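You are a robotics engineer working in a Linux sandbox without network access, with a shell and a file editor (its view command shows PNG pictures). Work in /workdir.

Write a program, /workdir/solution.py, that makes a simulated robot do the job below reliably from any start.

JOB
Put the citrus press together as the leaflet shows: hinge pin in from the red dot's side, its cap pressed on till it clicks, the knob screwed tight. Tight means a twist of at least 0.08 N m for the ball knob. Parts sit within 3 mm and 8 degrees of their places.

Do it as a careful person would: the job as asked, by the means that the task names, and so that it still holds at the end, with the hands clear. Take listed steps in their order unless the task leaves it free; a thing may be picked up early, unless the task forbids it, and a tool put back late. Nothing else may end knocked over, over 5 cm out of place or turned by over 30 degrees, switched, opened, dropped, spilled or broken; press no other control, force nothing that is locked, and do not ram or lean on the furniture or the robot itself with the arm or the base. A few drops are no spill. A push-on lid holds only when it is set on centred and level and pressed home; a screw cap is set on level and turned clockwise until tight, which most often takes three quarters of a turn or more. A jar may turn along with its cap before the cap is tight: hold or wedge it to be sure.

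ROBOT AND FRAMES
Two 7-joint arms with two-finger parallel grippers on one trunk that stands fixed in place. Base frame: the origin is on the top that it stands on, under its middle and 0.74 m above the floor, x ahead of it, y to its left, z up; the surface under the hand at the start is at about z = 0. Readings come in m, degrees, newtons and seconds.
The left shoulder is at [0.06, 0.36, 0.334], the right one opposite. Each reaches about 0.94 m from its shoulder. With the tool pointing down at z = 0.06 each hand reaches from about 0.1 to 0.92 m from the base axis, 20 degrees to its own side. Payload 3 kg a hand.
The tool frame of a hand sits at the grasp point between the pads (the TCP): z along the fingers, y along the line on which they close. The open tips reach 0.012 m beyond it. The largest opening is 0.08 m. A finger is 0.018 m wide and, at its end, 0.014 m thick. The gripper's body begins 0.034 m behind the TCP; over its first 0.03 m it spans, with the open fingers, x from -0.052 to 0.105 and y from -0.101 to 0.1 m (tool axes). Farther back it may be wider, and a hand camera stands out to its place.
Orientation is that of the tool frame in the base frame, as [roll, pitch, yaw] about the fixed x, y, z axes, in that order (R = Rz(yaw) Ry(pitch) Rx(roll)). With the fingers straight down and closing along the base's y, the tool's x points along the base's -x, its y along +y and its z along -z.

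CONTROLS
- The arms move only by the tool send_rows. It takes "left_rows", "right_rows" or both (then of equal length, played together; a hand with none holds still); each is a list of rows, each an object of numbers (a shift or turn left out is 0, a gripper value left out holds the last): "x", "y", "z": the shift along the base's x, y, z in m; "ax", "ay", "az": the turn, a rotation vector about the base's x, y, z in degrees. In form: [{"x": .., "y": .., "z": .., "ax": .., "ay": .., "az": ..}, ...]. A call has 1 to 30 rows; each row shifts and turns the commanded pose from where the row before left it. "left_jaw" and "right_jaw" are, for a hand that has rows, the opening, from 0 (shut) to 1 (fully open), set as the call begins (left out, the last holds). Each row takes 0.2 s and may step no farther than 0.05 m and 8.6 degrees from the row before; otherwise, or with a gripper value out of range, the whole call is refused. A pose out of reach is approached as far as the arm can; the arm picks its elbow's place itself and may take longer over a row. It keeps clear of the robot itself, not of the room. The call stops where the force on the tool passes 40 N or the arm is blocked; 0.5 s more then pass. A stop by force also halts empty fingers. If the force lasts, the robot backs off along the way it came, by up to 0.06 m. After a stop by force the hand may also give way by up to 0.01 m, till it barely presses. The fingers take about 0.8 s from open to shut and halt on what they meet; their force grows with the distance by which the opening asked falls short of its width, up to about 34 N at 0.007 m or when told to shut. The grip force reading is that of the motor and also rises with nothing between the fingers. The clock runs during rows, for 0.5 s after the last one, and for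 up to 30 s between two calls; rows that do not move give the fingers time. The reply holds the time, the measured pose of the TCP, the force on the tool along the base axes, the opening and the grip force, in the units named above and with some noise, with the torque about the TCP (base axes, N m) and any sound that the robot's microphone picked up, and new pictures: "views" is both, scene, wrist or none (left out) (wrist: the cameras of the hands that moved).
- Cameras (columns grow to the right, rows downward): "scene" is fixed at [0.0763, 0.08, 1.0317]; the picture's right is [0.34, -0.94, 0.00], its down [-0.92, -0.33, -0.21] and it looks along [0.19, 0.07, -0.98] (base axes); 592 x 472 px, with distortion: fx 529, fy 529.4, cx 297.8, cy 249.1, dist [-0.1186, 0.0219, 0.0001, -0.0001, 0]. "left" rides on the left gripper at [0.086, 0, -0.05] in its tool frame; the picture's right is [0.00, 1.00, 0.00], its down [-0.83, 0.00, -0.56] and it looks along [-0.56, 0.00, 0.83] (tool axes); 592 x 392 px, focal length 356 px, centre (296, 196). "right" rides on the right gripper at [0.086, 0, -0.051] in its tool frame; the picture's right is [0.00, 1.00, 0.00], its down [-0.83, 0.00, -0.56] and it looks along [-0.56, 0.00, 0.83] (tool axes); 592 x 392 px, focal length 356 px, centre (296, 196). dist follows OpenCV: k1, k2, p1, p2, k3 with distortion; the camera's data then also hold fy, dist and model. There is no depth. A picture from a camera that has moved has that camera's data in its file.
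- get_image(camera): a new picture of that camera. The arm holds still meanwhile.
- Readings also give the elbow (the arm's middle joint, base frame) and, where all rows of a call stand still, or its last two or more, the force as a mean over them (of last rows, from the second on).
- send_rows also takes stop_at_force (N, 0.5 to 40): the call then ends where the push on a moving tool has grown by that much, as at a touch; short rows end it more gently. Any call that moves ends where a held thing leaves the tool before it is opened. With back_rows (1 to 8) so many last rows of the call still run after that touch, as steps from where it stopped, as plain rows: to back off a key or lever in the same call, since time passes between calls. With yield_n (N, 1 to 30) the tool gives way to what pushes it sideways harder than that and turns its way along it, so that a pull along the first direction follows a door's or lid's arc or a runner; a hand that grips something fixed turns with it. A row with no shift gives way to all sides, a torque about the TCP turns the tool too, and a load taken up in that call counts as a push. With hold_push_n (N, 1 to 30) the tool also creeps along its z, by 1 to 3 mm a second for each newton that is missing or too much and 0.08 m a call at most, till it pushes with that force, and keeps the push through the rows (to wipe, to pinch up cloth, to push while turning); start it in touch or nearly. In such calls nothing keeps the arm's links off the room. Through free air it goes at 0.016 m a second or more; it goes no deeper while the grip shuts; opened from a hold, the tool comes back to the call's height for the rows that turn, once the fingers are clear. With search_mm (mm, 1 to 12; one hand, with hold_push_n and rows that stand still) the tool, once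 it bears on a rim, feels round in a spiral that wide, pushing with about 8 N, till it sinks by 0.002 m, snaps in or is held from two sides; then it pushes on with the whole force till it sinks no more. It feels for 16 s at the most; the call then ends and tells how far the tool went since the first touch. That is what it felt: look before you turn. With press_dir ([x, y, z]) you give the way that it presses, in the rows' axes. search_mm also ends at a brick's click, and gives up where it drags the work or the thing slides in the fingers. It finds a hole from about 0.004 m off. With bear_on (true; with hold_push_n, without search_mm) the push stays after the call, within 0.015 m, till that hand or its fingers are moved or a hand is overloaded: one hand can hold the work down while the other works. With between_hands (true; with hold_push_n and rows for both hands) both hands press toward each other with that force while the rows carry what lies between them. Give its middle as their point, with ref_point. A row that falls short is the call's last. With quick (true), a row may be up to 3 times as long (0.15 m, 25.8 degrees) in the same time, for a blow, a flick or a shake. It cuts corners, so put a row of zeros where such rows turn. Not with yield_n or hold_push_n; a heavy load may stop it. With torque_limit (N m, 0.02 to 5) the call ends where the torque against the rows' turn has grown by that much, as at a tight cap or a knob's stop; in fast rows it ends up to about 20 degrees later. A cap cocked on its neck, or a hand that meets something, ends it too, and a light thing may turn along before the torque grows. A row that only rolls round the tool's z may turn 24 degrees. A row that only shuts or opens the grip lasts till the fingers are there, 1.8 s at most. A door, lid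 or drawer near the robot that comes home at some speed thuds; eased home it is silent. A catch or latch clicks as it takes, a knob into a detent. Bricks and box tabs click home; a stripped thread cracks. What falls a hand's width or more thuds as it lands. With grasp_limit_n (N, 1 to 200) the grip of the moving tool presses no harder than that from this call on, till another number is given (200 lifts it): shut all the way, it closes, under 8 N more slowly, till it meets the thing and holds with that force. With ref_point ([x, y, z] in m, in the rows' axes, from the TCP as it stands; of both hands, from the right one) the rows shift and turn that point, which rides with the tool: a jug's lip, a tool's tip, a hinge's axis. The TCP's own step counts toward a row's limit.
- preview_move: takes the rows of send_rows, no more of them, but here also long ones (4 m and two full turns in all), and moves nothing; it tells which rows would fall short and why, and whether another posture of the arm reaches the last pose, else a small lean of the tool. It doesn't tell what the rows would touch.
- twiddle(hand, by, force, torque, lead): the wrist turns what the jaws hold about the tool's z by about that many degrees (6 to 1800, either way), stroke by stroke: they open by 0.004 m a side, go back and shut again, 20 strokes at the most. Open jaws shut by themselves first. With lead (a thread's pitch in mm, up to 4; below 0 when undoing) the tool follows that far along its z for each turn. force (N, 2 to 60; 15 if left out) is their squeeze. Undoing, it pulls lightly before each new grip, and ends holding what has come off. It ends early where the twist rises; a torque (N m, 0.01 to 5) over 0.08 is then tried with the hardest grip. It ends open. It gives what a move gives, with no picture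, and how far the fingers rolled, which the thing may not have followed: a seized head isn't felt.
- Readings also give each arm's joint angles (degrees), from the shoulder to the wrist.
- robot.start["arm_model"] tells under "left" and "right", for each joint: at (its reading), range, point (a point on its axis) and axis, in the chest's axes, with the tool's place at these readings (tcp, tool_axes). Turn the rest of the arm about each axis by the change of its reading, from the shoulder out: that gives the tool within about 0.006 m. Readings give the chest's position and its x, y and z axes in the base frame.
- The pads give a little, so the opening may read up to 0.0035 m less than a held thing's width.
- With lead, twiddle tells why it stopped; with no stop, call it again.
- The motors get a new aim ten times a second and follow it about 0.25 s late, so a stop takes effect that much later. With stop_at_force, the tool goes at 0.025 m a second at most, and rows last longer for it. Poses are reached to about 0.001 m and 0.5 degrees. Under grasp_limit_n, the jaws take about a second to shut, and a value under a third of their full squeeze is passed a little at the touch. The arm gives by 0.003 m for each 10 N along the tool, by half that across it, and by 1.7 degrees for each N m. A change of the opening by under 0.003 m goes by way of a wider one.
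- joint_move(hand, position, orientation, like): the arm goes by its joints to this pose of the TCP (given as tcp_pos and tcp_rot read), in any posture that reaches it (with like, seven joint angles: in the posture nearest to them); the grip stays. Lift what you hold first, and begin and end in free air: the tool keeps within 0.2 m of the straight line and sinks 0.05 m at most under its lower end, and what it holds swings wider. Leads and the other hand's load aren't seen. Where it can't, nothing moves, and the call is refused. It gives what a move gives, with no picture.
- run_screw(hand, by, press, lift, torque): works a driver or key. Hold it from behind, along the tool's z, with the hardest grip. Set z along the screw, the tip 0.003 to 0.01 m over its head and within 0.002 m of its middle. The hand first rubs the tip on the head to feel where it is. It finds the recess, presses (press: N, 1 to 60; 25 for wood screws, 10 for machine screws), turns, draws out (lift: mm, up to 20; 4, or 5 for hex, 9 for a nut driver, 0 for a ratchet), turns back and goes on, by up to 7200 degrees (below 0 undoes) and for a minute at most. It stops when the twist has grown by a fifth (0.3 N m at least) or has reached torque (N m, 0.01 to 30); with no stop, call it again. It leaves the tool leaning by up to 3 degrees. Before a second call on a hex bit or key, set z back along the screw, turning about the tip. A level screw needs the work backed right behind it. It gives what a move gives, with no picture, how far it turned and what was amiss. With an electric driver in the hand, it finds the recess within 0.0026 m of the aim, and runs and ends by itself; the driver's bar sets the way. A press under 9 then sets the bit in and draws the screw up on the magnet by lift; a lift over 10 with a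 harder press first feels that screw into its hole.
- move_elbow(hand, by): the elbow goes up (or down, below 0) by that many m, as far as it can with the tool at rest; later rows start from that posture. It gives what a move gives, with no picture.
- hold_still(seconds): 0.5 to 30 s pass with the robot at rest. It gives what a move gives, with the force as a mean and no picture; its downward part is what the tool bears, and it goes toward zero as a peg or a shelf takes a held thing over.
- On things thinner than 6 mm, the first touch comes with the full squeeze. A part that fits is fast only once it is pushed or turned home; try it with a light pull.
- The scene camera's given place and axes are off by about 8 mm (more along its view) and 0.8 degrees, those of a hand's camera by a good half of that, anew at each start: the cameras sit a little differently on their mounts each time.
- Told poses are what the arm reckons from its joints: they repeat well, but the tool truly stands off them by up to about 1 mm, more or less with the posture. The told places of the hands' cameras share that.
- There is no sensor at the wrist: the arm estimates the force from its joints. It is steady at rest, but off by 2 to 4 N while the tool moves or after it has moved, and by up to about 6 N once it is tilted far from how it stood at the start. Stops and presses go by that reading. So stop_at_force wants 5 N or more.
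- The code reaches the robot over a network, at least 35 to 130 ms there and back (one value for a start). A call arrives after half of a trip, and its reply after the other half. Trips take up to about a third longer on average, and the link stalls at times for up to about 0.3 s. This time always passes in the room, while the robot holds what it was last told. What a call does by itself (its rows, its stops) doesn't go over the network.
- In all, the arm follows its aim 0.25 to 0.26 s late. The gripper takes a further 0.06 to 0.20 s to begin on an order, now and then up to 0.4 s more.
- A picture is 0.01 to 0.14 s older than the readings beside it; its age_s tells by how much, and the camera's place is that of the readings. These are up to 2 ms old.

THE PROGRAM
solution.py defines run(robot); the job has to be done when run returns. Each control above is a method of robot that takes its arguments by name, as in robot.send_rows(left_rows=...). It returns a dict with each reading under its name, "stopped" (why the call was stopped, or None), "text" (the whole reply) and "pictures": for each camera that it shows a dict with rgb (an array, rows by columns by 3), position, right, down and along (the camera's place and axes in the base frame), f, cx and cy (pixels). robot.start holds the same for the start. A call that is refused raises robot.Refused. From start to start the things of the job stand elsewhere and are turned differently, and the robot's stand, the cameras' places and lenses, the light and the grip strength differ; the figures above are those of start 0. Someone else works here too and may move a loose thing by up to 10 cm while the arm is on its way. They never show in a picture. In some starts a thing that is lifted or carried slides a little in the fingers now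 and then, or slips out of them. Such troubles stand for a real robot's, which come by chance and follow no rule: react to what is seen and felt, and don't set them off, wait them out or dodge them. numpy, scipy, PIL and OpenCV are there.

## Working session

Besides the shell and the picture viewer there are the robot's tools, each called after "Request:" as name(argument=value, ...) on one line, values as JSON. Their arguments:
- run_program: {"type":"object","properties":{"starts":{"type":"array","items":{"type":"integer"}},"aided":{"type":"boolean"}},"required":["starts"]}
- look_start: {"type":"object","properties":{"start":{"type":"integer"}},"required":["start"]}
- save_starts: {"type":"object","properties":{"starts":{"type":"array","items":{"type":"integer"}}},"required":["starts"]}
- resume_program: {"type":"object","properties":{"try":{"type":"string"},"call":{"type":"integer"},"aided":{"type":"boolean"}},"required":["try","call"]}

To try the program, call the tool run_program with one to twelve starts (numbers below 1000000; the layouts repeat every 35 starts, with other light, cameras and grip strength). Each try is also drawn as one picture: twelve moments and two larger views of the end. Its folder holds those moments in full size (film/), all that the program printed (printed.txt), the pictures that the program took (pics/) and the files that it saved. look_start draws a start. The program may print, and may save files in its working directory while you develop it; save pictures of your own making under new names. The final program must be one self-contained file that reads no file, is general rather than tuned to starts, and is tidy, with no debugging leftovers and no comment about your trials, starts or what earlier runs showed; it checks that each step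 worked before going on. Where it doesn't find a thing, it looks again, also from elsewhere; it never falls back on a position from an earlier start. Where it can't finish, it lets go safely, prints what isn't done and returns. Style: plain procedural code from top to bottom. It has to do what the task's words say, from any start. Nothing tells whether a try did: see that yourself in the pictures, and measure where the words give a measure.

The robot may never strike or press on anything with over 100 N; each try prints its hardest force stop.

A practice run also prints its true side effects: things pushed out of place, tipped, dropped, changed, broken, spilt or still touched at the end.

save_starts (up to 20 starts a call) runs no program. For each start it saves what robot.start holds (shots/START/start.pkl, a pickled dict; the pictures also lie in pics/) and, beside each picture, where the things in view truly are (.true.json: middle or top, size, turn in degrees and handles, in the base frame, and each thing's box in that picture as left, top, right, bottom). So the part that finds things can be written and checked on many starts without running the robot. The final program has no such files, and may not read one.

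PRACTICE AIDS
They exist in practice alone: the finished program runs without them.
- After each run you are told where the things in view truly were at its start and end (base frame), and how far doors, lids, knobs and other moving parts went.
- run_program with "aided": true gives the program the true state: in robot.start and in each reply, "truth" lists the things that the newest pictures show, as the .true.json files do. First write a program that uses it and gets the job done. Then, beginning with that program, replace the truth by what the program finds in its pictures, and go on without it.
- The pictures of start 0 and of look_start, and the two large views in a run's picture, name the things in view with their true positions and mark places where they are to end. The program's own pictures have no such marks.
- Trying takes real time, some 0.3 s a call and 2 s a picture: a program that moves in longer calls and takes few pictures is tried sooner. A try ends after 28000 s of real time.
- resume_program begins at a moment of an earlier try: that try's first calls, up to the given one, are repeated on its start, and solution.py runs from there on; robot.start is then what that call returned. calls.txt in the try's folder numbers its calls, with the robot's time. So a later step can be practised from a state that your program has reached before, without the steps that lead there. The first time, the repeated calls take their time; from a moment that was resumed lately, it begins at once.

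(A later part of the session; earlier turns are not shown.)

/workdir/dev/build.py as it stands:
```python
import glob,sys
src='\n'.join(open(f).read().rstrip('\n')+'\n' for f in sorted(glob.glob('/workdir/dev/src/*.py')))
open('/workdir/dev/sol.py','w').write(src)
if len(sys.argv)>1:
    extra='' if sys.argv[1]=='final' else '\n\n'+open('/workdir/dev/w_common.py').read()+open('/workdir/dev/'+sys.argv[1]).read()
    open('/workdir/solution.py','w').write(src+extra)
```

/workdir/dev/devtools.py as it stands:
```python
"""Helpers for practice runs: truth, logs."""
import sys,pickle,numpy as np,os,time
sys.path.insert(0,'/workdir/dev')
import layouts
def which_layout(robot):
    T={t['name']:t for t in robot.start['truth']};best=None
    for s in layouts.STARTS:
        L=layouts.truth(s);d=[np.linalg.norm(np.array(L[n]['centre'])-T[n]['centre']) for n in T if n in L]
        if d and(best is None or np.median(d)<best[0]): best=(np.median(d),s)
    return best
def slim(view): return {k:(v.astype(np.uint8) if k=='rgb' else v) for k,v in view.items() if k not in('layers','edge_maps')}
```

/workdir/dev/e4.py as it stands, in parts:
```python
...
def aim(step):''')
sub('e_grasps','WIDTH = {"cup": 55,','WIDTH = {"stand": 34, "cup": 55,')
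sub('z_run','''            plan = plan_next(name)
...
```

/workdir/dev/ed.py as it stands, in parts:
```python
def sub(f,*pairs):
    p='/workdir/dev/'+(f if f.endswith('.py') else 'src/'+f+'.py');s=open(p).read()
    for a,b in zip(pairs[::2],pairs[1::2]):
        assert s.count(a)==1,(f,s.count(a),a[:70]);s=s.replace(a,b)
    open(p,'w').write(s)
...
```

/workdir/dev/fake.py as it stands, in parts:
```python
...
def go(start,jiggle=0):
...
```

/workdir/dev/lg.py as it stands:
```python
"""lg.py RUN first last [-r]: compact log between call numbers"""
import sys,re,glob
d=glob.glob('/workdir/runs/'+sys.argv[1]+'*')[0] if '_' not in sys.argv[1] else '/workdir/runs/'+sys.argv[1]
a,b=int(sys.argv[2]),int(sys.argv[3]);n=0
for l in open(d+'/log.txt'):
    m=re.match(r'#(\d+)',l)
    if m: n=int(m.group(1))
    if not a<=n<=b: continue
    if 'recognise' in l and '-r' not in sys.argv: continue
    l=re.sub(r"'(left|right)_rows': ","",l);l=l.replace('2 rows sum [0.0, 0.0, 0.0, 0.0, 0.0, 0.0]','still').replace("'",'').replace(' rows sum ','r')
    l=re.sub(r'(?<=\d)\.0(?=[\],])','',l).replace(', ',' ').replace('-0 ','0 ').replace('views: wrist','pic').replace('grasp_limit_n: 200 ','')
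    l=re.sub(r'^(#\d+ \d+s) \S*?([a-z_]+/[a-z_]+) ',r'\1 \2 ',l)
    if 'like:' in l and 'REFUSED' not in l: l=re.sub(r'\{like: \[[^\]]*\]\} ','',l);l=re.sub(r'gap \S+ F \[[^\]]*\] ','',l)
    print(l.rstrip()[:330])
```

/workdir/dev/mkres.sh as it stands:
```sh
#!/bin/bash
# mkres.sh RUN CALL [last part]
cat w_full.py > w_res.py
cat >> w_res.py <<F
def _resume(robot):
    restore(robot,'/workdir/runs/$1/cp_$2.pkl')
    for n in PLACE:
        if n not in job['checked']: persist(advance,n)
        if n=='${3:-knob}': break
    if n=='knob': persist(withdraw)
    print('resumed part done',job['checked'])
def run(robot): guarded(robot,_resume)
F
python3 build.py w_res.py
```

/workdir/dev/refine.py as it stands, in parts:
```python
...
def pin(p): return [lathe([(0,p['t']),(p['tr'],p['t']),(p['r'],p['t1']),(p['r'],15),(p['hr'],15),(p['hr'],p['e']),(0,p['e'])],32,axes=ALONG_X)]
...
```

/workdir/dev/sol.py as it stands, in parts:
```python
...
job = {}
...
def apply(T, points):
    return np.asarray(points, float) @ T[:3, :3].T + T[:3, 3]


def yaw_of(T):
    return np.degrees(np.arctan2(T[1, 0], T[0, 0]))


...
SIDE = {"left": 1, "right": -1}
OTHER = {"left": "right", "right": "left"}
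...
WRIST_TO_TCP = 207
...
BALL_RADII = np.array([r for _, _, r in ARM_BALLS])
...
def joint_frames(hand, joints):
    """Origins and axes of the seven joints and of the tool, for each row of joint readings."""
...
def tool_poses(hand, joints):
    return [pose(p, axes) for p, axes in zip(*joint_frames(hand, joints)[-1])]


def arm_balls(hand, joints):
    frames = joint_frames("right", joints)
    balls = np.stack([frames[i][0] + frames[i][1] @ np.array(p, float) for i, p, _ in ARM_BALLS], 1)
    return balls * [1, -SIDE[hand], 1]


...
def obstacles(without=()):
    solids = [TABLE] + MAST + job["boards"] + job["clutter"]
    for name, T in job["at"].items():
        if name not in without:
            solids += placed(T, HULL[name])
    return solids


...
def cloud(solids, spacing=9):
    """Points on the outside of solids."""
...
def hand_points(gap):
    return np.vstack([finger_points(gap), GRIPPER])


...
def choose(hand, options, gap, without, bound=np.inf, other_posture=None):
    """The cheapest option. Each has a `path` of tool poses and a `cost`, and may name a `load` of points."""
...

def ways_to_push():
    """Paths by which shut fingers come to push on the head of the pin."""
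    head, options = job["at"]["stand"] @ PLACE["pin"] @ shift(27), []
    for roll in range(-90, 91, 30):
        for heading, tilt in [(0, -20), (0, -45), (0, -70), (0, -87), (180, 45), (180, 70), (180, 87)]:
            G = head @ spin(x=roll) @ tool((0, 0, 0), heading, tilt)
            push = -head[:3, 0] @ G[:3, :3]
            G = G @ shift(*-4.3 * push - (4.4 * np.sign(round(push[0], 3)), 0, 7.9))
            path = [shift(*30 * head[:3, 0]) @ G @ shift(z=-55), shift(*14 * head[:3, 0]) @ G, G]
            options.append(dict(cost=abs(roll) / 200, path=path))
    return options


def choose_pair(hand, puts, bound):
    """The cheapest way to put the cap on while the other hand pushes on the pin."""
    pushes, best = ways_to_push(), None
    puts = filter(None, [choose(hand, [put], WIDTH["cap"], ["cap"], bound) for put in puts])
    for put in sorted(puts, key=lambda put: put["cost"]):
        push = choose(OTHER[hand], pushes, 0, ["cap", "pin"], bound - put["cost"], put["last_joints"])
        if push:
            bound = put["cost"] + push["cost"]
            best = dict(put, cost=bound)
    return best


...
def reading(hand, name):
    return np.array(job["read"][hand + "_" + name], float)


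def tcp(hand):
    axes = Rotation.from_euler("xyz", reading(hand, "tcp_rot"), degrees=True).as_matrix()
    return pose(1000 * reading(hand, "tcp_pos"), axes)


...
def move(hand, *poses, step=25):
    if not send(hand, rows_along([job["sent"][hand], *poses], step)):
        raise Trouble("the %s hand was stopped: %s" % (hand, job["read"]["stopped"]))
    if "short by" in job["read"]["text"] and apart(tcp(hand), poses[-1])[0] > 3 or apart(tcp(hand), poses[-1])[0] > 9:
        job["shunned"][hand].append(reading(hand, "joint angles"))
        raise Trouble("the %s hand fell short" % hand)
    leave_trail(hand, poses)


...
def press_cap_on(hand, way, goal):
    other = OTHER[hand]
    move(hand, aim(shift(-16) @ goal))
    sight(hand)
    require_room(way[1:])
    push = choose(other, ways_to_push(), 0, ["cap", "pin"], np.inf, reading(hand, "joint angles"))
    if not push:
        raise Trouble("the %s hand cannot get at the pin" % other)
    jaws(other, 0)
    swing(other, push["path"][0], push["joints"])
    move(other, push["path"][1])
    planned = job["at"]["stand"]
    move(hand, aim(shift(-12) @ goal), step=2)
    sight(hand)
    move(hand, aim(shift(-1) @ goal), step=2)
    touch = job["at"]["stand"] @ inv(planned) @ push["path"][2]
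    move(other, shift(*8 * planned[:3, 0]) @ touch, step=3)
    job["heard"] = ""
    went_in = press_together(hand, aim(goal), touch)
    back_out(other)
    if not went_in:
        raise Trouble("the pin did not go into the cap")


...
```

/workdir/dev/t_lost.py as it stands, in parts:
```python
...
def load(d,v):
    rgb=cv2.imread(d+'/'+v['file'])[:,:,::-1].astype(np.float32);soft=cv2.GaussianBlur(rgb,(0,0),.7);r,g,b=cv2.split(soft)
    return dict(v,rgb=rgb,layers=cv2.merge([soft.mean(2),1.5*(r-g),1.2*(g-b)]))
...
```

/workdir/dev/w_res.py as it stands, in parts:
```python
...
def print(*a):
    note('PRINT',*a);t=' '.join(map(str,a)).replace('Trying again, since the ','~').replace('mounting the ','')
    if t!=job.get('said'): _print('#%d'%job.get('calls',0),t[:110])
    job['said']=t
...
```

```bash
cd /workdir/dev && cat t_st.py; cat t_why.py; ls st_*; cat src/i_find.py src/i_lost.py
```

```text
import sys,pickle
from t_why import *
from t_arm import explain
import t_lay
from montage import montage
def load(tag): job.clear();job.update(pickle.load(open(tag if '/' in tag else 'st_%s.pkl'%tag,'rb')))
if __name__=='__main__':
    ims=[]
    for tag in sys.argv[1:]:
        load(tag);name=[n for n in PLACE if n not in job['mounted']][0];ims.append(t_lay.picture(k=.5))
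        print(tag,name,{n:(round(least_cost(n,False,30),1),round(least_cost(n,True,30),1)) for n in [name]+['cap','knob']*(name=='pin')},np.round(job['at']['stand'][:2,3]),round(yaw_of(job['at']['stand'])),np.round(job['at'][name][:3,3]))
        P=list(stand_places());print('  places',len(P),'with a way',sum(bool(way_to_slide(g)) for g in P[:20]))
    montage(ims,'m1.png',3,1,sys.argv[1:])
from offline import *
import sys
def why(hand,o,gap,wo):
    idle=arm_hull(OTHER[hand],PARK[OTHER[hand]]);path=o['path'];ob=obstacles(wo)
    names=['table']+['mast']*3+['board']*len(job['boards'])+['clutter']*len(job['clutter'])+[n for n in job['at'] if n not in wo for _ in HULL[n]]
    r=[room_along(path,GRIPPER,[s]) for s in ob];rf=[room_along(path,finger_points(gap),[s]) for s in ob[1:]]
    c=follow(hand,path,ob+idle,np.inf,None)
    return '%s body %.0f %s | fingers %.0f %s | idle %.0f | arm %.1f'%(hand,min(r),names[np.argmin(r)],min(rf),names[1+np.argmin(rf)],room_along(path,hand_points(gap),idle+arm_foot(hand),50),c[0])
if __name__=='__main__':
  for a in sys.argv[1:]:
    s,name=a.split(':');setup(int(s))
    for n in PLACE:
        if n==name: break
        del job['at'][n]
    del job['at']['stand'];print(a,np.round(job['at'][name][:3,3]),round(yaw_of(job['at'][name])))
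    for g,c in grasps(name,False):
        for o in ways_to_take(name,job['at'][name],g):
            print('  tilt',tilt_of(g),*[why(h,o,OPENING[name],[name]) for h in SIDE],sep='   ')
st_12_0.pkl
st_2_0.pkl
st_32_0.pkl
st_5_0.pkl
st_7_0.pkl

# ---------------------------------------------------------------- finding things on the table

WOOD = np.array([0.62, 0.49, 0.34], np.float32)
COLOUR = {"stand": "green", "funnel": "plain", "lever": "pale", "cup": "plain", "reamer": "yellow", "knob": "red",
          "pin": "pale", "cap": "dark"}
LOOKOUTS = [(220, -60), (380, -170), (380, 200), (220, 230), (310, 560)]
MORE_LOOKOUTS = [(140, 130), (150, 620), (440, 480), (440, 20), (150, -200), (330, -420)]
# Likenesses that are enough from anywhere, and from right above.
SURE, FAIR = 0.68, 0.57
ON_REST = {"pin": shift(17.6, 0, 19.8), "cap": shift(-34, 0, 19.8)}


def colours(view):
    """Masks of the things' colours. The wood of the table tells the colour of the light."""
    if "colours" not in view:
        rgb = cv2.GaussianBlur(view["rgb"], (0, 0), 0.7) / 255
        hue, fullness, _ = cv2.split(cv2.cvtColor(rgb, cv2.COLOR_RGB2HSV))
        wooden = (hue > 15) & (hue < 50) & (fullness > 0.33)
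        if wooden.mean() > 0.05:
            rgb *= WOOD / np.median(rgb[wooden], 0)
        hue, fullness, value = cv2.split(cv2.cvtColor(rgb, cv2.COLOR_RGB2HSV))
        green = (hue > 85) & (hue < 175) & (fullness > 0.16)
        plain = (fullness < np.where(value < 0.3, 0.45, 0.29)) & ~green
        view["colours"] = dict(green=green, plain=plain, pale=plain & (value > 0.3), dark=plain & (value < 0.36),
                               yellow=(hue > 38) & (hue < 60) & (fullness > 0.66),
                               red=((hue < 11) | (hue > 340)) & (fullness > 0.55), brown=(hue < 26) & (value < 0.4))
    return view["colours"]


def camera_of(view):
    """Takes points from the base frame to the camera's."""
    return job["eye"][view["hand"]] @ inv(view["tool"])


def pixels_of(view, points):
    return project(view, apply(camera_of(view), points))


def on_table(view, pixels, height=0):
    eye, pixels = inv(camera_of(view)), np.reshape(pixels, (-1, 2))
    rays = np.column_stack([(pixels - view["centre"]) / view["f"], np.ones(len(pixels))]) @ eye[:3, :3].T
    return eye[:3, 3] + rays * (height - eye[2, 3]) / np.minimum(rays[:, 2:], -0.05)


def widen(mask, by):
    return cv2.dilate(mask.astype(np.uint8), cv2.getStructuringElement(cv2.MORPH_ELLIPSE, (2 * by + 1,) * 2)) > 0


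def cover(view, solids):
    """The pixels that the robot and the given solids cover."""
    mask = np.zeros(view["size"][::-1], np.uint8)
    fingers = np.split(apply(view["tool"], finger_points(view["gap"] - 4) * [1.3, 1.03, 1.05]), 2)
    solids = solids + MAST + arm_foot("left") + arm_foot("right")
    for points in fingers + [cloud([solid], solid[1].max() / 4) for solid in solids]:
        points = apply(camera_of(view), points)
        points = points[points[:, 2] > 25]
        if len(points) > 2:
            cv2.fillConvexPoly(mask, cv2.convexHull(project(view, points).astype(np.int32)), 1)
    return mask > 0


def painted_edges(view, name, covered):
    """The edge maps, less all edges that are covered or do not touch the thing's colour."""
    coloured = widen(colours(view)[COLOUR[name]], 3) if name in COLOUR else True
    return edge_maps(view) * np.pad(coloured & ~covered, 1)


def silhouette(view, shapes):
    mask = np.zeros(view["size"][::-1], np.uint8)
    for shape, T in shapes:
        corners = np.round(16 * project(view, apply(T, shape["points"]))).astype(np.int32)
        for face in corners[shape["faces"][facing(shape, T)]]:
            cv2.fillConvexPoly(mask, face, 1, shift=4)
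    return mask > 0


def likeness(view, name, T, covered):
    """How well a thing at a pose agrees with the picture's edges and colours. What is hidden counts against it."""
    shape = (MESH[name], camera_of(view) @ T)
    others = [(MESH[part], shape[1] @ PLACE[part]) for part in job["mounted"][1:] if name == "stand"]
    points, normals = outline(dict(view, centre=view["centre"] + 300, size=view["size"] + 600), *shape, others, 2)
    if len(points) < 8:
        return 0
    score = edge_score(painted_edges(view, name, covered), project(view, points), normals)
    if name in COLOUR:
        body, known = silhouette(view, [shape]), ~covered & ~silhouette(view, others)
        coloured = colours(view)[COLOUR[name]] & known
        stray = colours(view)["plain"] & known | coloured
        overlap = (body & coloured).sum() / max((body & known | widen(body, 8) & stray).sum(), 1)
        score = np.sqrt(score * overlap)
    return score


def guesses(view, name, lying, covered):
    """The poses on the table at which a thing's outline meets most edges of its colour."""
    camera, maps = camera_of(view), painted_edges(view, name, covered)
    body = apply(lying, MESH[name]["points"])
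    radius, top = np.hypot(body[:, 0], body[:, 1]).max(), 0 if name == "stand" else body[:, 2].max()
    scale = view["f"] / (inv(camera)[2, 3] - top)
    near = widen(colours(view)[COLOUR[name]] & ~covered, int(scale * (25 if name in ("cup", "stand") else 8)))
    spots = on_table(view, 2 * np.argwhere((near & ~covered)[::2, ::2])[:, ::-1], top) * [1, 1, 0]
    spots = spots[(spots[:, 1] > job["table"][0]) & (spots[:, 1] < job["table"][1])]
    if not len(spots):
        return []
    middle = on_table(view, view["centre"])[0]
    steps = ((spots - middle) @ camera[:3, :3].T).astype(np.float32)[:, None]
    best, best_yaw = np.zeros(len(spots)), np.zeros(len(spots))
    same_all_round = name in AXIS and abs(lying[2, AXIS[name]]) > 0.99
    for yaw in [0] if same_all_round else np.arange(0, 360, np.degrees(4 / scale / radius)):
        points, normals = outline(view, MESH[name], camera @ flat(*middle[:2], yaw) @ lying, step=2)
        chosen = np.arange(len(spots))
        for many in (16, 150):
            some = np.linspace(0, len(points) - 1, many).astype(int)
            score = edge_score(maps, project(view, points[some] + steps[chosen]), normals[some])
            chosen, score = chosen[np.argsort(-score)[:400]], -np.sort(-score)[:400]
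        better = score > best[chosen]
        best[chosen[better]], best_yaw[chosen[better]] = score[better], yaw
    found, least = [], max(0.15, 0.6 * best.max())
    while len(found) < 6 and best.max() > least:
        i = best.argmax()
        found.append(flat(*spots[i, :2], best_yaw[i]) @ lying)
        best[np.linalg.norm(spots - spots[i], axis=1) < 14] = 0
    return found


def polish(view, name, T, covered):
    """Fits a thing from a guess, and gives its likeness and its pose."""
    base, lying = upright(T), inv(upright(T)) @ T
    things = [(name, [camera_of(view) @ base, name, lying])]
    things += [(part, [camera_of(view) @ base, name, PLACE[part]]) for part in job["mounted"][1:] if name == "stand"]
    bare = dict(view, things=things)
    state = sweep([bare], name, name, (9, 9, 0), about_z([0]), 1.5)
    state, _ = fit([bare], [name], {name: np.array(ON_TABLE) * 2}, 3, state)
    T = base @ nudge(state[name]) @ lying
    return likeness(view, name, T, covered), T


def search(view, name, covered, lyings):
    """Likenesses and poses of a thing that lies in one of the given ways, the best first."""
    poses = [T for lying in lyings for T in guesses(view, name, lying, covered)]
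    if name in ("lever", "pin"):
        poses += [upright(T) @ spin(z=180) @ inv(upright(T)) @ T for T in poses]
    return sorted([(0, None)] + [polish(view, name, T, covered) for T in poses], key=lambda found: -found[0])


def rest_under(view, name, T, covered):
    """The pose of the rest, if the pin or cap that was found lies on it."""
    x, y, _ = on_table(view, pixels_of(view, T[:3, 3]), ON_REST[name][2, 3])[0]
    yaws = np.arange(0, 360, 4) if name == "cap" else yaw_of(T) + np.arange(-12, 13, 4)
    rests = [flat(x, y, yaw) @ shift(-ON_REST[name][0, 3]) for yaw in yaws]
    score, rest = polish(view, "rest", max(rests, key=lambda R: likeness(view, "rest", R, covered)), covered)
    return rest if score > 0.45 and np.hypot(*(rest @ ON_REST[name])[:2, 3] - (x, y)) < 7 else None


def find_table(views):
    """The y of the table's right and left edges, or of the farthest that the views show."""
    limits = []
    for side in (-1, 1):
        view = max(views, key=lambda view: side * view["tool"][1, 3])
        ys = np.arange(380, (side * on_table(view, [(8, 196), (584, 196)])[:, 1]).max(), 1.5) * side
        xs, score = np.arange(150, 440, 5), []
        for slope in np.radians(np.arange(-3, 3.1, 0.5)):
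            lines = pixels_of(view, np.stack(np.broadcast_arrays(xs, ys[:, None] + slope * (xs - 300), 0), -1))
            across = np.tile((lines[0, -1] - lines[0, 0])[::-1] * [1, -1], (len(xs), 1))
            score.append(edge_score(edge_maps(view), lines, across))
        score = np.max(score, 0)
        limits.append(ys[np.argmax(score > 0.8 * score.max())] if score.max() > 0.42 else ys[-1])
    return limits


def find_leaflets(views):
    """Frames of the boards on the far side of the table: pale within their lower edge, wood before and beside it."""
    along = np.linspace(-202, 202, 21)
    inside = [(x, y, 1.73 * x) for x in (3, 10, 25) for y in along]
    outside = [(x, y, 0) for x in (-4, -10) for y in along]
    outside += [(x, side * y, 0) for x in (4, 12) for y in (218, 228, 240, 255) for side in (1, -1)]
    signs = np.array([1] * len(inside) + [-1] * len(outside))
    ys = np.arange(job["table"][0] + 100, job["table"][1] - 190, 6)
    spots = np.stack(np.meshgrid(np.arange(400, 600, 3), ys, [0]), -1).reshape(-1, 1, 3)
    yaws = np.arange(-12, 12.1, 1)
    score = np.zeros((len(yaws), len(spots)))
    for view in views:
        paper = np.pad(np.where(colours(view)["plain"], 1, -1) * ~cover(view, []) * ~colours(view)["green"], 1)
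        for i, yaw in enumerate(yaws):
            pixels = pixels_of(view, spots + apply(spin(z=yaw), inside + outside))
            x, y = np.moveaxis(np.clip(pixels + 1.5, 0, view["size"] + 1).astype(int), -1, 0)
            score[i] += paper[y, x] @ signs
    found = []
    while score.max() > 45:
        i, j = np.unravel_index(score.argmax(), score.shape)
        found.append(flat(*spots[j, 0, :2], yaws[i]))
        score[:, abs(spots[:, 0, 1] - spots[j, 0, 1]) < 420] = 0
    return found


def find_clutter(views):
    """Solids for all else that stands on the table: closed patches of edges that are no known thing."""
    found = []
    for view in views:
        marks = (edge_maps(view).max(0)[1:-1, 1:-1] > 0.45) | colours(view)["brown"]
        y = on_table(view, np.argwhere(marks | True)[:, ::-1])[:, 1].reshape(marks.shape)
        marks &= ~widen(cover(view, obstacles()[1:]), 6) & (y > job["table"][0] + 6) & (y < job["table"][1] - 6)
        patches = (~widen(~widen(marks, 3), 3)).astype(np.uint8)
        cv2.drawContours(patches, cv2.findContours(patches, cv2.RETR_EXTERNAL, cv2.CHAIN_APPROX_NONE)[0], -1, 1, -1)
        patches = widen(~widen(patches == 0, 6), 6).astype(np.uint8)
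        for patch in cv2.findContours(patches, cv2.RETR_EXTERNAL, cv2.CHAIN_APPROX_NONE)[0]:
            (x, y), sides, yaw = cv2.minAreaRect(on_table(view, patch[:, 0])[:, :2].astype(np.float32))
            (a, b), height = np.array(sides) / 2, min(sides) if min(sides) < 58 else 130
            if min(sides) > 19:
                found.append((np.linalg.norm(patch.mean((0, 1)) - view["centre"]),
                              placed(flat(x, y, yaw), [box(-a, a, -b, b, 0, height)])[0]))
    solids = []
    for _, solid in sorted(found, key=lambda each: each[0]):
        if clearance(solid[0][None, :3, 3] * [1, 1, 0], solids)[0] > 12:
            solids.append(solid)
    return solids


def look_down(x, y):
    """A picture straight down on a place, by whichever hand gets there."""
    poses = [(looking_at(tool((0, 0, 0), heading, 34), (x, y, 0), 500, 0), abs(heading - 180) / 20)
             for heading in range(90, 271, 15)]
    hands = sorted(SIDE, key=lambda hand: 300 * parked(hand) - SIDE[hand] * y)
    for hand in hands:
        if visit(hand, poses):
            return [look(hand)]
    return []


def recognise(view, name, known):
    """The likeness and pose of a thing in a view, at its last place if it still fits there."""
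    covered = cover(view, job["boards"] + [s for other in known for s in placed(job["at"][other], HULL[other])])
    last, score = job["at"].get(name), 0
    if last is not None:
        column, row = (pixels_of(view, apply(last, MIDDLE[name])) + 1).astype(int).clip(0, view["size"] + 1)
        if not np.pad(~widen(cover(view, []), 6), 1)[row, column]:
            return 0, last
        score, T = polish(view, name, last, covered)
        length, angle = apart(T, last)
        if length < 4 and (angle < 4 or name in ROUND + ("cap",)):
            score, T = score + 0.06, last
        if score > SURE:
            return score, T
    found_score, found = search(view, name, covered, [LYING[name]])[0]
    if found_score <= score:
        return score, last if last is None else T
    if name in ON_REST:
        rest = rest_under(view, name, found, covered)
        found = found if rest is None else rest @ ON_REST[name]
    return found_score, found


def put_at(name, T):
    """Notes a new place. The rest goes along with what lies on it. The cap's open end does not show from above."""
    if name == "stand" and "stand" in job["at"]:
        move_stand(T)
    moved, job["at"][name] = T is not job["at"].get(name), T
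    if on_rest(name):
        job["at"]["rest"] = upright(T) @ shift(-ON_REST[name][0, 3])
    elif name == "cap" and moved:
        lose(name, T)
    job["clutter"] = [solid for solid in job["clutter"] if clearance(T[None, :3, 3], [solid])[0] > 0]


def survey(parts=(), views=()):
    """Finds the stand and parts: in the given views, from above where they seem to be, then from all lookouts."""
    missing, been = [name for name in COLOUR if name == "stand" or name in parts], []
    hints = {name: job["at"][name][:2, 3] for name in missing if name in job["at"]}
    while True:
        for name in list(missing) if views else ():
            unsure = missing + ["rest"] + [part for part in job["at"] if on_stand(part) and "stand" in missing]
            known = [other for other in job["at"] if other not in unsure]
            score, T, view = max([(*recognise(view, name, known), view) for view in views], key=lambda each: each[0])
            if score > SURE or score > FAIR and np.linalg.norm(pixels_of(view, T[:3, 3]) - view["centre"]) < 130:
                put_at(name, T)
                missing.remove(name)
            elif score > FAIR - 0.15:
                hints[name] = T[:2, 3]
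            elif name in job["at"] and name != "stand" and score:
                del job["at"][name]
        spots = [(np.clip(hints[name][0] + 40, 150, 440), hints[name][1]) for name in missing if name in hints]
        spots = [spot for spot in spots + LOOKOUTS + MORE_LOOKOUTS
                 if all(np.hypot(*np.subtract(spot, old)) > 50 for old in been)]
        if not spots or not missing:
            break
        been.append(spots[0])
        views = look_down(*spots[0])
    if "stand" in missing:
        raise Trouble("the stand cannot be found")


def explore():
    """Maps the table, finds all things and learns how the cameras sit."""
    job.update(at={}, boards=[], clutter=[box(100, 800, -900, 900, 0, 280)])
    views = [view for spot in LOOKOUTS for view in look_down(*spot)]
    for calibrated in (False, True):
        job["table"] = find_table(views)
        job["boards"] = [solid for T in find_leaflets(views) for solid in leaflet_hull(T)]
        if calibrated:
            job["clutter"] = []
            survey(COLOUR, views)
        else:
            survey((), views)
            job["clutter"] = [box(100, 800, -900, 900, 0, 135)]
            for hand in sorted(SIDE, key=parked):
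                calibrate(hand)
    job["clutter"] = find_clutter(views)
    return True

# ---------------------------------------------------------------- finding a part that has fallen

def lyings(name):
    turned = [spin(y=angle) @ shift(*-np.array(MIDDLE[name])) for angle in TUMBLED[name]]
    return [LYING[name]] + [raised(T, -bottom(name, T)) for T in turned]


def cover_around(view, name):
    """The pixels that other things cover, less the rest and the stand's plate, on which a part may lie."""
    solids = [solid for other, T in job["at"].items() if other not in (name, "rest")
              for solid in placed(T, HULL[other][other == "stand":])]
    return cover(view, job["boards"] + solids)


def settle(views, name, T, covers):
    """Fits a part that may lie raised and askew to several views, and gives its likeness and its pose."""
    middle = pose(apply(T, MIDDLE[name]))
    bare = [dict(view, things=[(name, [camera_of(view), "slack %d" % i, middle, name, inv(middle) @ T])],
                 edge_maps=painted_edges(view, name, covers[i])) for i, view in enumerate(views)]
    spread = {name: ASKEW, **{"slack %d" % i: ARM_ERROR for i in range(len(views))}}
    turns = [(a, b, 0) for a in (-14, 0, 14) for b in (-14, 0, 14)]
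    swept = sweep(bare, name, name, (6, 6, 12), turns, 1.5, np.array([0, 0, 9, 0, 0, 0]))
    state, seen = fit(bare, [name], spread, 5, swept)
    T = middle @ nudge(state[name]) @ inv(middle) @ T
    return (np.mean([likeness(view, name, T, covers[i]) for i, view in enumerate(views)]) + seen[name]) / 2, T


def judge(views, name, near):
    """The likeness and pose of a part near a point. The first view is from above."""
    covers = [cover_around(view, name) for view in views]
    far = ~cover(views[0], [ball(near, 30 + abs(MESH[name]["points"]).max())])
    starts = [T for lying in lyings(name) for score, T in search(views[0], name, covers[0] | far, [lying])[:2] if score]
    if name == "cap":
        starts += [T @ spin(z=180) for T in starts]
    return max([(0, None)] + [settle(views, name, T, covers) for T in starts], key=lambda found: found[0])


def study(name, T):
    """Looks closely at what may be the part, from above and from two sides, and tells whether it is."""
    middle, distance = apply(T, MIDDLE[name]), 160 + 1.8 * abs(MESH[name]["points"]).max()
    views = []
    for side, tilt in [(180, 34)] + [(yaw_of(T) + turn, 0) for turn in (0, 180, 90, 270)]:
        views += look_from(side, tilt, middle, distance, 90, sorted(SIDE, key=parked)) if len(views) < 3 else []
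    score, T = judge(views, name, middle) if views else (0, None)
    if score > 0.5:
        job["at"][name] = T
        if lies_well(name) and not on_stand(name):
            job["at"][name] = upright(T) @ LYING[name]
    return score > 0.5


def hunt(name):
    """Looks for a part in any pose, from where it was last. The longer that takes, the less likeness will do."""
    x, y = job["fallen"][name]
    spots, found = sorted(LOOKOUTS + MORE_LOOKOUTS, key=lambda spot: np.hypot(spot[0] - x, spot[1] - y)), [(0, None)]
    for count, spot in enumerate([(np.clip(x + 40, 150, 440), y)] + spots):
        for view in look_down(*spot):
            found.append(search(view, name, cover_around(view, name), lyings(name))[0])
        score, T = max(found, key=lambda each: each[0])
        if score > FAIR - 0.025 * count:
            if study(name, T):
                return
            found = [each for each in found if not each[0] or apart(each[1], T)[0] > 30]
    raise Trouble("the %s cannot be found" % name)
```

```bash
cd /workdir/dev && cat > t_12.py <<'E'
import fake,sol,pickle,sys,time
from sol import *
_route=sol.route
def route(hand,start,goal,points,solids):
    t=time.time()
    try: return _route(hand,start,goal,points,solids)
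    except Trouble:
        pickle.dump((hand,start,goal,points,solids,{k:v for k,v in job.items() if k!='robot'}),open('rt_12.pkl','wb'))
        print('route failed',hand,np.round(start),np.round(goal),time.time()-t,flush=True);raise KeyboardInterrupt
sol.route=route
fake.go(12)
E
timeout 500 python3 t_12.py
```

```text
route failed left [-78.  -5.   0. 108.   0.  77.   0.] [108.  16. -40. 127. -23.  74. -36.] 16.703489780426025
12 cup:l60/6 fun:r15/6 rea:r15/2 SLIDEr0[90, 30, 90] lev:r0/2 pin:l0/4 CAP:l0/6 cap:r15/6 hops 121 jump 98s
```

```bash
cd /workdir/dev && cat > t_12b.py <<'E'
import sol,pickle,sys,time
from sol import *
hand,start,goal,points,solids,J=pickle.load(open('rt_12.pkl','rb'));job.update(J)
print(np.round(job['at']['stand'][:2,3]),yaw_of(job['at']['stand']),job['table'])
print('right',np.round(reading('right','joint angles')),np.round(tcp('right'),2))
print('left goal',np.round(tool_poses('left',goal)[0],2))
print('elbows',np.round(joint_frames('left',goal)[3][0]),np.round(joint_frames('right',reading('right','joint angles'))[3][0]))
import matplotlib;matplotlib.use('Agg');import matplotlib.pyplot as plt
f,ax=plt.subplots(1,2,figsize=(14,7))
for h,j,c in(('left',start,'b'),('left',goal,'g'),('right',reading('right','joint angles'),'r')):
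    B=arm_balls(h,j)[0];P=apply(tool_poses(h,j)[0],hand_points(0))
    for b,r in zip(B,BALL_RADII):
        ax[0].add_patch(plt.Circle((-b[1],b[0]),r,color=c,alpha=.2));ax[1].add_patch(plt.Circle((-b[1],b[2]),r,color=c,alpha=.2))
    ax[0].plot(-P[:,1],P[:,0],c+'.',ms=1);ax[1].plot(-P[:,1],P[:,2],c+'.',ms=1)
for s in obstacles(['cap'])[1:]:
    P=cloud([s],15);P=P[(abs(P[:,1])<800)&(P[:,2]<700)&(P[:,0]<650)];ax[0].plot(-P[:,1],P[:,0],'k.',ms=.5);ax[1].plot(-P[:,1],P[:,2],'k.',ms=.2)
for a in ax:a.set_aspect('equal')
plt.tight_layout();plt.savefig('m1.png',dpi=70)
E
python3 t_12b.py
```

```text
[303. 111.] -116.00000000000001 (-400, np.float64(447.0))
right [ 40.  31.  12. 102.  19.  71. -27.] [[-3.1000e-01 -7.8000e-01 -5.5000e-01  3.7254e+02]
 [-9.2000e-01  3.8000e-01 -2.0000e-02  1.2779e+02]
 [ 2.2000e-01  5.0000e-01 -8.4000e-01  1.5465e+02]
 [ 0.0000e+00  0.0000e+00  0.0000e+00  1.0000e+00]]
left goal [[  0.31   0.9    0.31 301.34]
 [  0.64  -0.44   0.64 -11.01]
 [  0.71   0.    -0.71 190.57]
 [  0.     0.     0.     1.  ]]
elbows [[ 64. 204. 621.]] [[ 228. -198.  562.]]Traceback (most recent call last):
  File "/workdir/dev/t_12b.py", line 8, in <module>
    import matplotlib;matplotlib.use('Agg');import matplotlib.pyplot as plt
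    ^^^^^^^^^^^^^^^^^
ModuleNotFoundError: No module named 'matplotlib'
```

```bash
cd /workdir/dev && python3 - <<'E'
from ed import *
sub('e_grasps','''def ways_to_push():
    """Paths by which shut fingers come to push on the head of the pin."""''','''def ways_to_push(hand):
    """Paths by which shut fingers come to push on the head of the pin. Reaching across the other arm costs."""''',
'''            options.append(dict(cost=abs(roll) / 200, path=path))''','''            across = SIDE[hand] * (head[1, 3] - apply(G, (0, 0, -WRIST_TO_TCP))[1])
            options.append(dict(cost=abs(roll) / 200 + max(0, across - 40) / 25, path=path))''',
'pushes, best = ways_to_push(), None','pushes, best = ways_to_push(OTHER[hand]), None')
sub('j_steps','choose(other, ways_to_push(), 0,','choose(other, ways_to_push(other), 0,')
E
cat ed.py; python3 build.py; grep -n "ways_to_push" sol.py; grep -n "ways_to_push" *.py | grep -v "^sol.py" | head
(timeout 560 python3 fake.py 12 15 16 17 18 19 20 > /tmp/f1.txt 2>&1 & timeout 560 python3 fake.py 21 22 23 24 25 26 27 > /tmp/f2.txt 2>&1; wait); cat /tmp/f1.txt /tmp/f2.txt | cut -c1-260 | tail -60
```

```text
def sub(f,*pairs):
    p='/workdir/dev/'+(f if f.endswith('.py') else 'src/'+f+'.py');s=open(p).read()
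    for a,b in zip(pairs[::2],pairs[1::2]):
        assert s.count(a)==1,(f,s.count(a),a[:70]);s=s.replace(a,b)
    open(p,'w').write(s)
def fn(f,name,new):
    """replace a top-level function"""
    import re
    p='/workdir/dev/src/'+f+'.py';s=open(p).read();m=re.search(r'^def %s\(.*?(?=^\S|\Z)'%name,s,re.S|re.M);assert m,name
    tail=m.group(0)[len(m.group(0).rstrip('\n')):]
    open(p,'w').write(s[:m.start()]+(new.strip('\n')+tail if new else '')+s[m.end():])
711:def ways_to_push(hand):
727:    pushes, best = ways_to_push(OTHER[hand]), None
2099:    push = choose(other, ways_to_push(other), 0, ["cap", "pin"], np.inf, reading(hand, "joint angles"))
e2.py:41:    pushes, best = ways_to_push(), None
w_cap.py:21:    S=job['at']['stand'];u=S[:3,0];push=choose(other,ways_to_push(),0,['cap','pin'],np.inf,reading(hand,'joint angles'));path=push['path']
w_cap3.py:11:    S=job['at']['stand'];u=S[:3,0];push=choose(other,ways_to_push(),0,['cap','pin'],np.inf,reading(hand,'joint angles'));path=push['path']
12 cup:l60/6 fun:r15/6 rea:r15/2 SLIDEr0[90, 30, 90] lev:r0/2 pin:l0/4 CAP:l0/7 cap:l30/7 kno:r0/4 hops 140 jump 101s
15 SLIDEr0[-90, 0, 0] CUP:r15/6 cup:l60/6 fun:l0/4 rea:l15/2 lev:r0/3 pin:r0/5 CAP:l0/6 cap:r15/6 kno:r0/2 hops 155 jump 60s
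16 CUP:l15/8 cup:l60/8 fun:r0/5 rea:r0/1 lev:r15/2 pin:l0/4 CAP:l0/7 cap:l15/6 KNO:r30/2 kno:r0/2 hops 163 jump 51s
17 cup:l60/6 fun:r15/4 rea:r0/1 lev:r0/2 pin:l0/4 CAP:l0/6 cap:l15/6 kno:r0/1 hops 136 jump 32s
18 CUP:r0/10 cup:l60/10 fun:r0/5 rea:l15/2 lev:r15/2 pin:r0/4 CAP:l0/6 cap:l0/6 kno:r0/1 hops 139 jump 56s
19 CUP:r-30/6 cup:l60/6 SLIDEl0[-30, -60, -30] fun:l30/7 rea:r15/2 SLIDEl0[-30, 30, 90] lev:l45/5 SLIDEl60[30, 30, -30] pin:l15/4 CAP:r0/6 cap:l0/6 kno:r0/4 hops 172 jump 69s
20 cup:l60/8 fun:l0/10 rea:r0/1 SLIDEl0[-60, -30, 0] lev:r15/2 pin:l0/4 CAP:l0/5 cap:l15/5 kno:r0/2 hops 136 jump 39s
21 cup:l60/6 FUN:l0/3 fun:r0/3 rea:l0/1 SLIDEr0[-60, 0, 60] lev:r0/3 pin:l15/5 CAP:l0/5 cap:r15/5 kno:r0/3 hops 154 jump 58s
22 cup:l60/6 FUN:l30/3 fun:l45/3 rea:r15/2 lev:l45/6 pin:l0/4 CAP:r0/6 cap:l15/6 kno:r0/7 hops 138 jump 32s
23 CUP:l-15/7 cup:l60/7 fun:l15/4 rea:l30/2 SLIDEr0[60, 30, 90] lev:r15/2 pin:l0/4 CAP:l0/7 cap:l30/7 KNO:r30/2 kno:r0/2 hops 179 jump 102s
24 cup:l60/7 fun:l15/3 rea:l15/2 LEV:l60/3 SLIDEr0[-60, 120, 60] lev:r30/3 pin:l15/4 CAP:r0/5 cap:r15/5 kno:r0/3 hops 133 jump 84s
25 cup:l60/6 fun:l0/6 rea:r0/1 lev:r15/2 pin:l15/4 CAP:l25/6 cap:l0/6 KNO:r30/2 kno:r0/2 hops 149 jump 60s
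26 cup:l60/8 fun:l15/9 rea:r0/1 lev:r45/4 pin:l0/4 CAP:r25/5 cap:l15/5 KNO:r-30/2 kno:r0/2 hops 149 jump 41s
27 cup:l60/6 fun:l45/5 rea:l45/9 SLIDEl60[-60, -180, 90] lev:l0/5 pin:l15/4 SLIDEl60[0, -60, 0] CAP:l25/8 cap:r0/8 kno:r0/2 hops 135 jump 50s
```

```bash
cd /workdir/dev && ls /workdir/runs/047_start41/cp_* && ./mkres.sh 047_start41 265 pin && cat w_common.py w_full.py && python3 lg.py 047_start40 296 312 -r | cut -c1-420
```

```text
/workdir/runs/047_start41/cp_117.pkl
/workdir/runs/047_start41/cp_148.pkl
/workdir/runs/047_start41/cp_164.pkl
/workdir/runs/047_start41/cp_193.pkl
/workdir/runs/047_start41/cp_233.pkl
/workdir/runs/047_start41/cp_265.pkl
/workdir/runs/047_start41/cp_299.pkl
/workdir/runs/047_start41/cp_339.pkl
/workdir/runs/047_start41/cp_349.pkl
/workdir/runs/047_start41/cp_356.pkl
/workdir/runs/047_start41/cp_368.pkl
/workdir/runs/047_start41/cp_406.pkl
/workdir/runs/047_start41/cp_412.pkl
/workdir/runs/047_start41/cp_418.pkl
/workdir/runs/047_start41/cp_430.pkl
/workdir/runs/047_start41/cp_463.pkl
/workdir/runs/047_start41/cp_472.pkl
/workdir/runs/047_start41/cp_476.pkl
/workdir/runs/047_start41/cp_488.pkl
/workdir/runs/047_start41/cp_523.pkl
/workdir/runs/047_start41/cp_536.pkl
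/workdir/runs/047_start41/cp_543.pkl
/workdir/runs/047_start41/cp_555.pkl
/workdir/runs/047_start41/cp_589.pkl
/workdir/runs/047_start41/cp_600.pkl
/workdir/runs/047_start41/cp_607.pkl
/workdir/runs/047_start41/cp_621.pkl
/workdir/runs/047_start41/cp_652.pkl
/workdir/runs/047_start41/cp_663.pkl
/workdir/runs/047_start41/cp_668.pkl
/workdir/runs/047_start41/cp_680.pkl
/workdir/runs/047_start41/cp_718.pkl
/workdir/runs/047_start41/cp_729.pkl
/workdir/runs/047_start41/cp_735.pkl
/workdir/runs/047_start41/cp_747.pkl
/workdir/runs/047_start41/cp_786.pkl
/workdir/runs/047_start41/cp_793.pkl
/workdir/runs/047_start41/cp_797.pkl
/workdir/runs/047_start41/cp_80.pkl
/workdir/runs/047_start41/cp_809.pkl
/workdir/runs/047_start41/cp_842.pkl
/workdir/runs/047_start41/cp_853.pkl
/workdir/runs/047_start41/cp_860.pkl
import sys; sys.path.insert(0,'/workdir/dev')
import devtools,offline,pickle,time,traceback
LOG=[];FITS=[]
def note(*a):
    LOG.append(' '.join(str(x) for x in a))
def r1(v,n=1): return np.round(np.array(v,float),n).tolist()
_call=call
def call(control,**a):
    hand=a.get('hand') or ('left' if 'left_rows' in a else 'right');both='left_rows' in a and 'right_rows' in a
    short={k:(v if 'rows' not in k else '%d rows sum %s'%(len(v),r1(np.array([list(r.values()) for r in v]).sum(0)*[1e3,1e3,1e3,1,1,1]))) for k,v in a.items() if k not in('hand','orientation','position')}
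    if 'like' in short: short['like']=r1(short['like'],0)
    who='/'.join(f.name for f in traceback.extract_stack()[-5:-1] if f.name not in('send','run','<module>'))
    try: r=_call(control,**a)
    except Trouble as e:
        note('REFUSED',who,hand,short,'from',r1(reading(hand,'joint angles'),0));raise
    job['calls']=job.get('calls',0)+1
    extra=[l for l in r['text'].split('\n') if any(w in l.lower() for w in('sound','heard','click','thud','crack','stopp','short','felt','twid','roll','stroke'))]
    note('#%d %.0fs'%(job['calls'],r['t']),who,hand[0],short,'->',r1(tcp(hand)[:3,3]),'gap',r1(gap(hand)),'F',r1(reading(hand,'ft_force')),*(['J',r1(reading(hand,'joint angles'),0)] if control=='joint_move' or 'glide' in who else []),*(['R',r1(tcp('right')[:3,3]),r1(reading('right','ft_force'))] if both else []),r['stopped'] or '',*extra)
    return r
_new_view=new_view
def new_view(hand,reply):
    v=_new_view(hand,reply);v['file']='v_%d.png'%job.get('calls',0);cv2.imwrite(v['file'],v['rgb'][:,:,::-1].astype(np.uint8));return v
def slim(v): return {k:x for k,x in v.items() if k not in('layers','edge_maps','colours','rgb')}
devtools.slim=slim
_fit=fit
def fit(views,names,spread,reach=4,state=None):
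    widths=reach;r=_fit(views,names,spread,widths,state)
    note('   FIT%d'%len(FITS),traceback.extract_stack()[-2].name,{k:r1(v,2) for k,v in r[0].items() if not k.startswith('slack ') and abs(v).max()>.005},{k:round(float(v),2) for k,v in r[1].items()})
    FITS.append(([slim(v) for v in views],names,spread,widths,state,r));return r
def use_truth(robot):
    d,s=devtools.which_layout(robot);offline.setup(s)
    job['at']=dict(offline.job['at']);job['clutter']=offline.job['clutter'];job['table']=offline.job['table'];return s
def checkpoint(tag):
    pickle.dump({k:v for k,v in job.items() if k not in('robot','read')},open('cp_%s.pkl'%tag,'wb'));print('checkpoint',tag,'call',job.get('calls'))
def restore(robot,path):
    job.clear();job.update(pickle.load(open(path,'rb')),robot=robot,read=robot.start)
    for k,v in dict(shunned={h:[] for h in SIDE},holder=None,heard='',trail={h:[] for h in SIDE},checked=job['mounted'][1:],fast=['cap'],attempts=0,misses=0,blocks=0,fallen={},rounds=dict.fromkeys(PLACE,0),chance=np.random.default_rng(0)).items(): job.setdefault(k,v)
    if 'sent' not in job: job['sent']={h:tcp(h) for h in SIDE}
def guarded(robot,body):
    t0=time.time()
    try: body(robot)
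    except Exception as e:
        tb=traceback.extract_tb(e.__traceback__);print('FAILED',repr(e),' < '.join('%s:%d'%(f.name,f.lineno) for f in tb[::-1][:7]))
    open('log.txt','w').write('\n'.join(LOG)+'\n');pickle.dump(FITS,open('fits.pkl','wb'));print('real %.0f s, cpu %.0f s'%(time.time()-t0,time.process_time()))
_run=run
def _wrap(fname,show):
    f=globals()[fname]
    def g(*a,**k):
        t0=time.process_time();r=f(*a,**k);txt=show(a,r)
        if txt: note('  >>',fname,txt,'cpu %.0f'%(time.process_time()-t0))
        return r
    globals()[fname]=g
def _pt(p): return p and '%s %s mounts=%s cost=%s tilt=%s'%(p['name'],p['hand'],p['mounts'],r1(p.get('cost',0)),offline.tilt_of(p['grasp']) if 'grasp' in p else 'lean %.0f cost %.1f'%(lean(p['name'],p['put']['goal']),p['put']['cost']))
def _xy(T): return T is not None and r1([*T[:3,3],yaw_of(T)],0)
_wrap('plan_next',lambda a,r:_pt(r));_wrap('plan_put',lambda a,r:_pt(r))
_wrap('study',lambda a,r:'%s %s from %s'%(a[0],r,_xy(a[1])));_wrap('judge',lambda a,r:'%s %.2f %s lean %s bottom %s'%(a[1],r[0],_xy(r[1]),r[0] and r1(lean(a[1],r[1])),r[0] and r1(bottom(a[1],r[1]))))
_wrap('search',lambda a,r:len(a[3])>1 and '%s %.2f %s'%(a[1],r[0][0],_xy(r[0][1])))
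_wrap('plan_clearing',lambda a,r:str(_xy(r['goal'])));_wrap('plan_rescue',lambda a,r:r and 'width %s tool %s'%(r['width'],r1(r['take']['path'][2][:3,2],2)))
_wrap('recognise',lambda a,r:r[0] and '%s %.2f %s'%(a[1],r[0],_xy(r[1])))
_wrap('find_table',lambda a,r:str(r1(r,0)));_wrap('find_leaflets',lambda a,r:str([_xy(T) for T in r]))
_wrap('find_clutter',lambda a,r:str([(round(T[0,3]),round(T[1,3]),*r1(2*h,0)) for T,h,_ in r]))
_wrap('inspect',lambda a,r:'%s %s %s'%(a[0],r,a[0] in job['at'] and r1(difference(PLACE[a[0]],inv(seat(a[0]))@job['at'][a[0]]))))
_wrap('press_together',lambda a,r:'%s %s'%(r,job['heard']));_wrap('squeeze_cap_home',lambda a,r:str(r))
_polish=polish
def polish(*a):
    global fit
    f,fit=fit,_fit
    try: return _polish(*a)
    finally: fit=f
VIEWS=[]
_look_down=look_down
def look_down(*a):
    r=_look_down(*a);VIEWS.extend((job['calls'],devtools.slim(v)) for v in r);return r
_advance=advance
def advance(name):
    pickle.dump({k:v for k,v in job.items() if k not in('robot','read')},open('cp_%d.pkl'%job['calls'],'wb'));note('== advance',name,'checkpoint',job['calls'])
    open('log.txt','w').write('\n'.join(LOG)+'\n')
    return _advance(name)
_print=print
def print(*a):
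    note('PRINT',*a);t=' '.join(map(str,a)).replace('Trying again, since the ','~').replace('mounting the ','')
    if t!=job.get('said'): _print('#%d'%job.get('calls',0),t[:110])
    job['said']=t
def run(robot):
    guarded(robot,_run);pickle.dump(VIEWS,open('views.pkl','wb'))
_wrap('plan_slide',lambda a,r:'%s %s'%(a[0],r and '%s from %s to %s grasp tilt %s'%(r['hand'],_xy(job['at']['stand']),_xy(r['goal']),r1(r['grasp'][:3,:3].ravel(),1))))
#296 638s swing/hop r -> [281 61.9 276.5] J [59 4 0 120 7 77 -16]
#297 640s swing/hop r -> [259.2 64.8 190] J [20 11 46 129 -10 62 -83]
#298 643s swing/hop r -> [210.1 102.8 212.2] J [-18 21 90 137 -29 47 -149]
#299 644s slide_stand/jaws r {still right_jaw: 0.75} -> [210.2 102.8 212.1] gap 59.8 F [-0.7 -1.5 -2.2]
#300 645s slide_stand/look r {still pic} -> [210.2 102.8 212.1] gap 59.8 F [-1.1 -1.5 -2.3]
   FIT73 check_stand {stand: [0.47 0.31 0 0 0 0.26] cup: [0.56 0.14 0 0 0 0] funnel: [-0.24 0.16 0 -0.02 -0.01 0.32] reamer: [-0.46 0.01 0 0.02 -0.01 0]} {stand: 0.8 cup: 0.83 funnel: 0.91 reamer: 0.7 points: 741.41}
#301 647s slide_stand/move r {5r[-45.7 -84.1 -37.3 0 0 0.2]} -> [164.3 18.2 174.7] gap 59.8 F [-1 -0.3 -1.2]
#302 650s slide_stand/feel r {10r[0 0.1 -38 0 0.1 0.1] stop_at_force: 10} -> [164 18.1 136.8] gap 59.8 F [-2 -0.3 -1.1]
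#303 652s slide_stand/jaws r {still right_jaw: 0.0} -> [164 18.1 136.7] gap 33.1 F [-0.6 0.1 -0.5]
#304 652s slide_stand/move r {5r[19.1 30.6 0 0 0 -15]} -> [163.9 18 137] gap 33.1 F [-2.4 -2.8 -0.1] stopped in row 2 (right hand): the force on the tool passed its limit at 40 N (the readings are from after the stop); the commanded pose is now the measured one stopped in row 2 (right hand): the force on the tool passed its limi
#305 654s slide_stand/jaws r {still right_jaw: 0.75} -> [163.9 18 137] gap 60.0 F [-2.1 -0.8 -1.8]
PRINT Trying again since the right hand was stopped: stopped in row 2 (right hand): the force on the tool passed its limit at 40 N (the readings are from after the stop); the commanded pose is now the measured one.
#306 655s back_out/move r {4r[0 -0.1 55 0 0 0.1]} -> [164.3 18 191.9] gap 60.0 F [-0.7 -0.6 -3.9]
== advance lever checkpoint 306
#307 657s swing/hop r -> [225.3 71.4 314.1] J [-22 28 102 122 -30 84 -125]
#308 659s swing/hop r -> [237 47.6 233.4] J [10 17 62 120 -16 85 -78]
#309 661s swing/hop r -> [267.4 38.6 257.3] J [41 9 22 117 -3 87 -30]
#310 663s swing/hop r -> [293.3 43.1 343.5] J [66 0 -10 114 10 90 18]
#311 665s swing/hop r -> [270.2 63.9 410.4] J [93 -5 -40 112 24 93 51]
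#312 666s look_down/look r {still pic} -> [270.2 63.9 410.3] gap 60.0 F [-3.6 -2.6 -3.3]
  >> recognise stand 0.88 [189 64 0 152] cpu 0
  >> recognise lever 0.65 [315 327 0 50] cpu 1
  >> recognise pin 0.80 [289 -34 20 -118] cpu 0
  >> recognise cap 0.86 [315 12 20 -118] cpu 0
```

Request:
resume_program(try="047_start41", call=265)

```text
start 41: the program ran to its end; ended at 707 s after 88 calls; force stops 0; side effects: none; picture: runs/048_start41/film.png
truly, at the start (base frame, m): green press stand middle [0.234, 0.119, 0.08], turned -80.0 degrees; juice cup middle [0.223, 0.319, 0.031], turned 180.0 degrees; juice funnel middle [0.326, 0.368, 0.016], turned 173.0 degrees; reamer cone middle [0.375, 0.077, 0.018], turned -92.0 degrees; press lever middle [0.366, 0.258, 0.031], turned -95.0 degrees; hinge pin middle [0.336, -0.098, 0.02], turned -81.0 degrees; pin cap middle [0.338, -0.046, 0.02], turned 65.0 degrees; ball knob middle [0.393, 0.161, 0.015], turned -160.0 degrees; citrus press leaflet middle [0.592, 0.087, 0.133], turned -89.0 degrees; pin rest middle [0.337, -0.08, 0.01], turned -92.0 degrees
truly, at the end (base frame, m): green press stand middle [0.239, 0.12, 0.08], turned -19.0 degrees; juice funnel middle [0.222, 0.109, 0.098], turned 161.0 degrees; reamer cone middle [0.234, 0.104, 0.121], turned -109.0 degrees; press lever middle [0.228, 0.085, 0.137], turned -18.0 degrees; hinge pin middle [0.258, 0.168, 0.149], turned -109.0 degrees; pin cap middle [0.338, -0.046, 0.02], turned 66.0 degrees; ball knob middle [0.393, 0.161, 0.015], turned -160.0 degrees; pin rest middle [0.337, -0.08, 0.01], turned -92.0 degrees; citrus press leaflet middle [0.592, 0.087, 0.133], turned -89.0 degrees; mill spindle middle [0.455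, -0.516, 0.027], turned -90.0 degrees
#353 resumed part done ['cup', 'funnel', 'reamer', 'lever', 'pin']
#353 real 266 s, cpu 32 s
```

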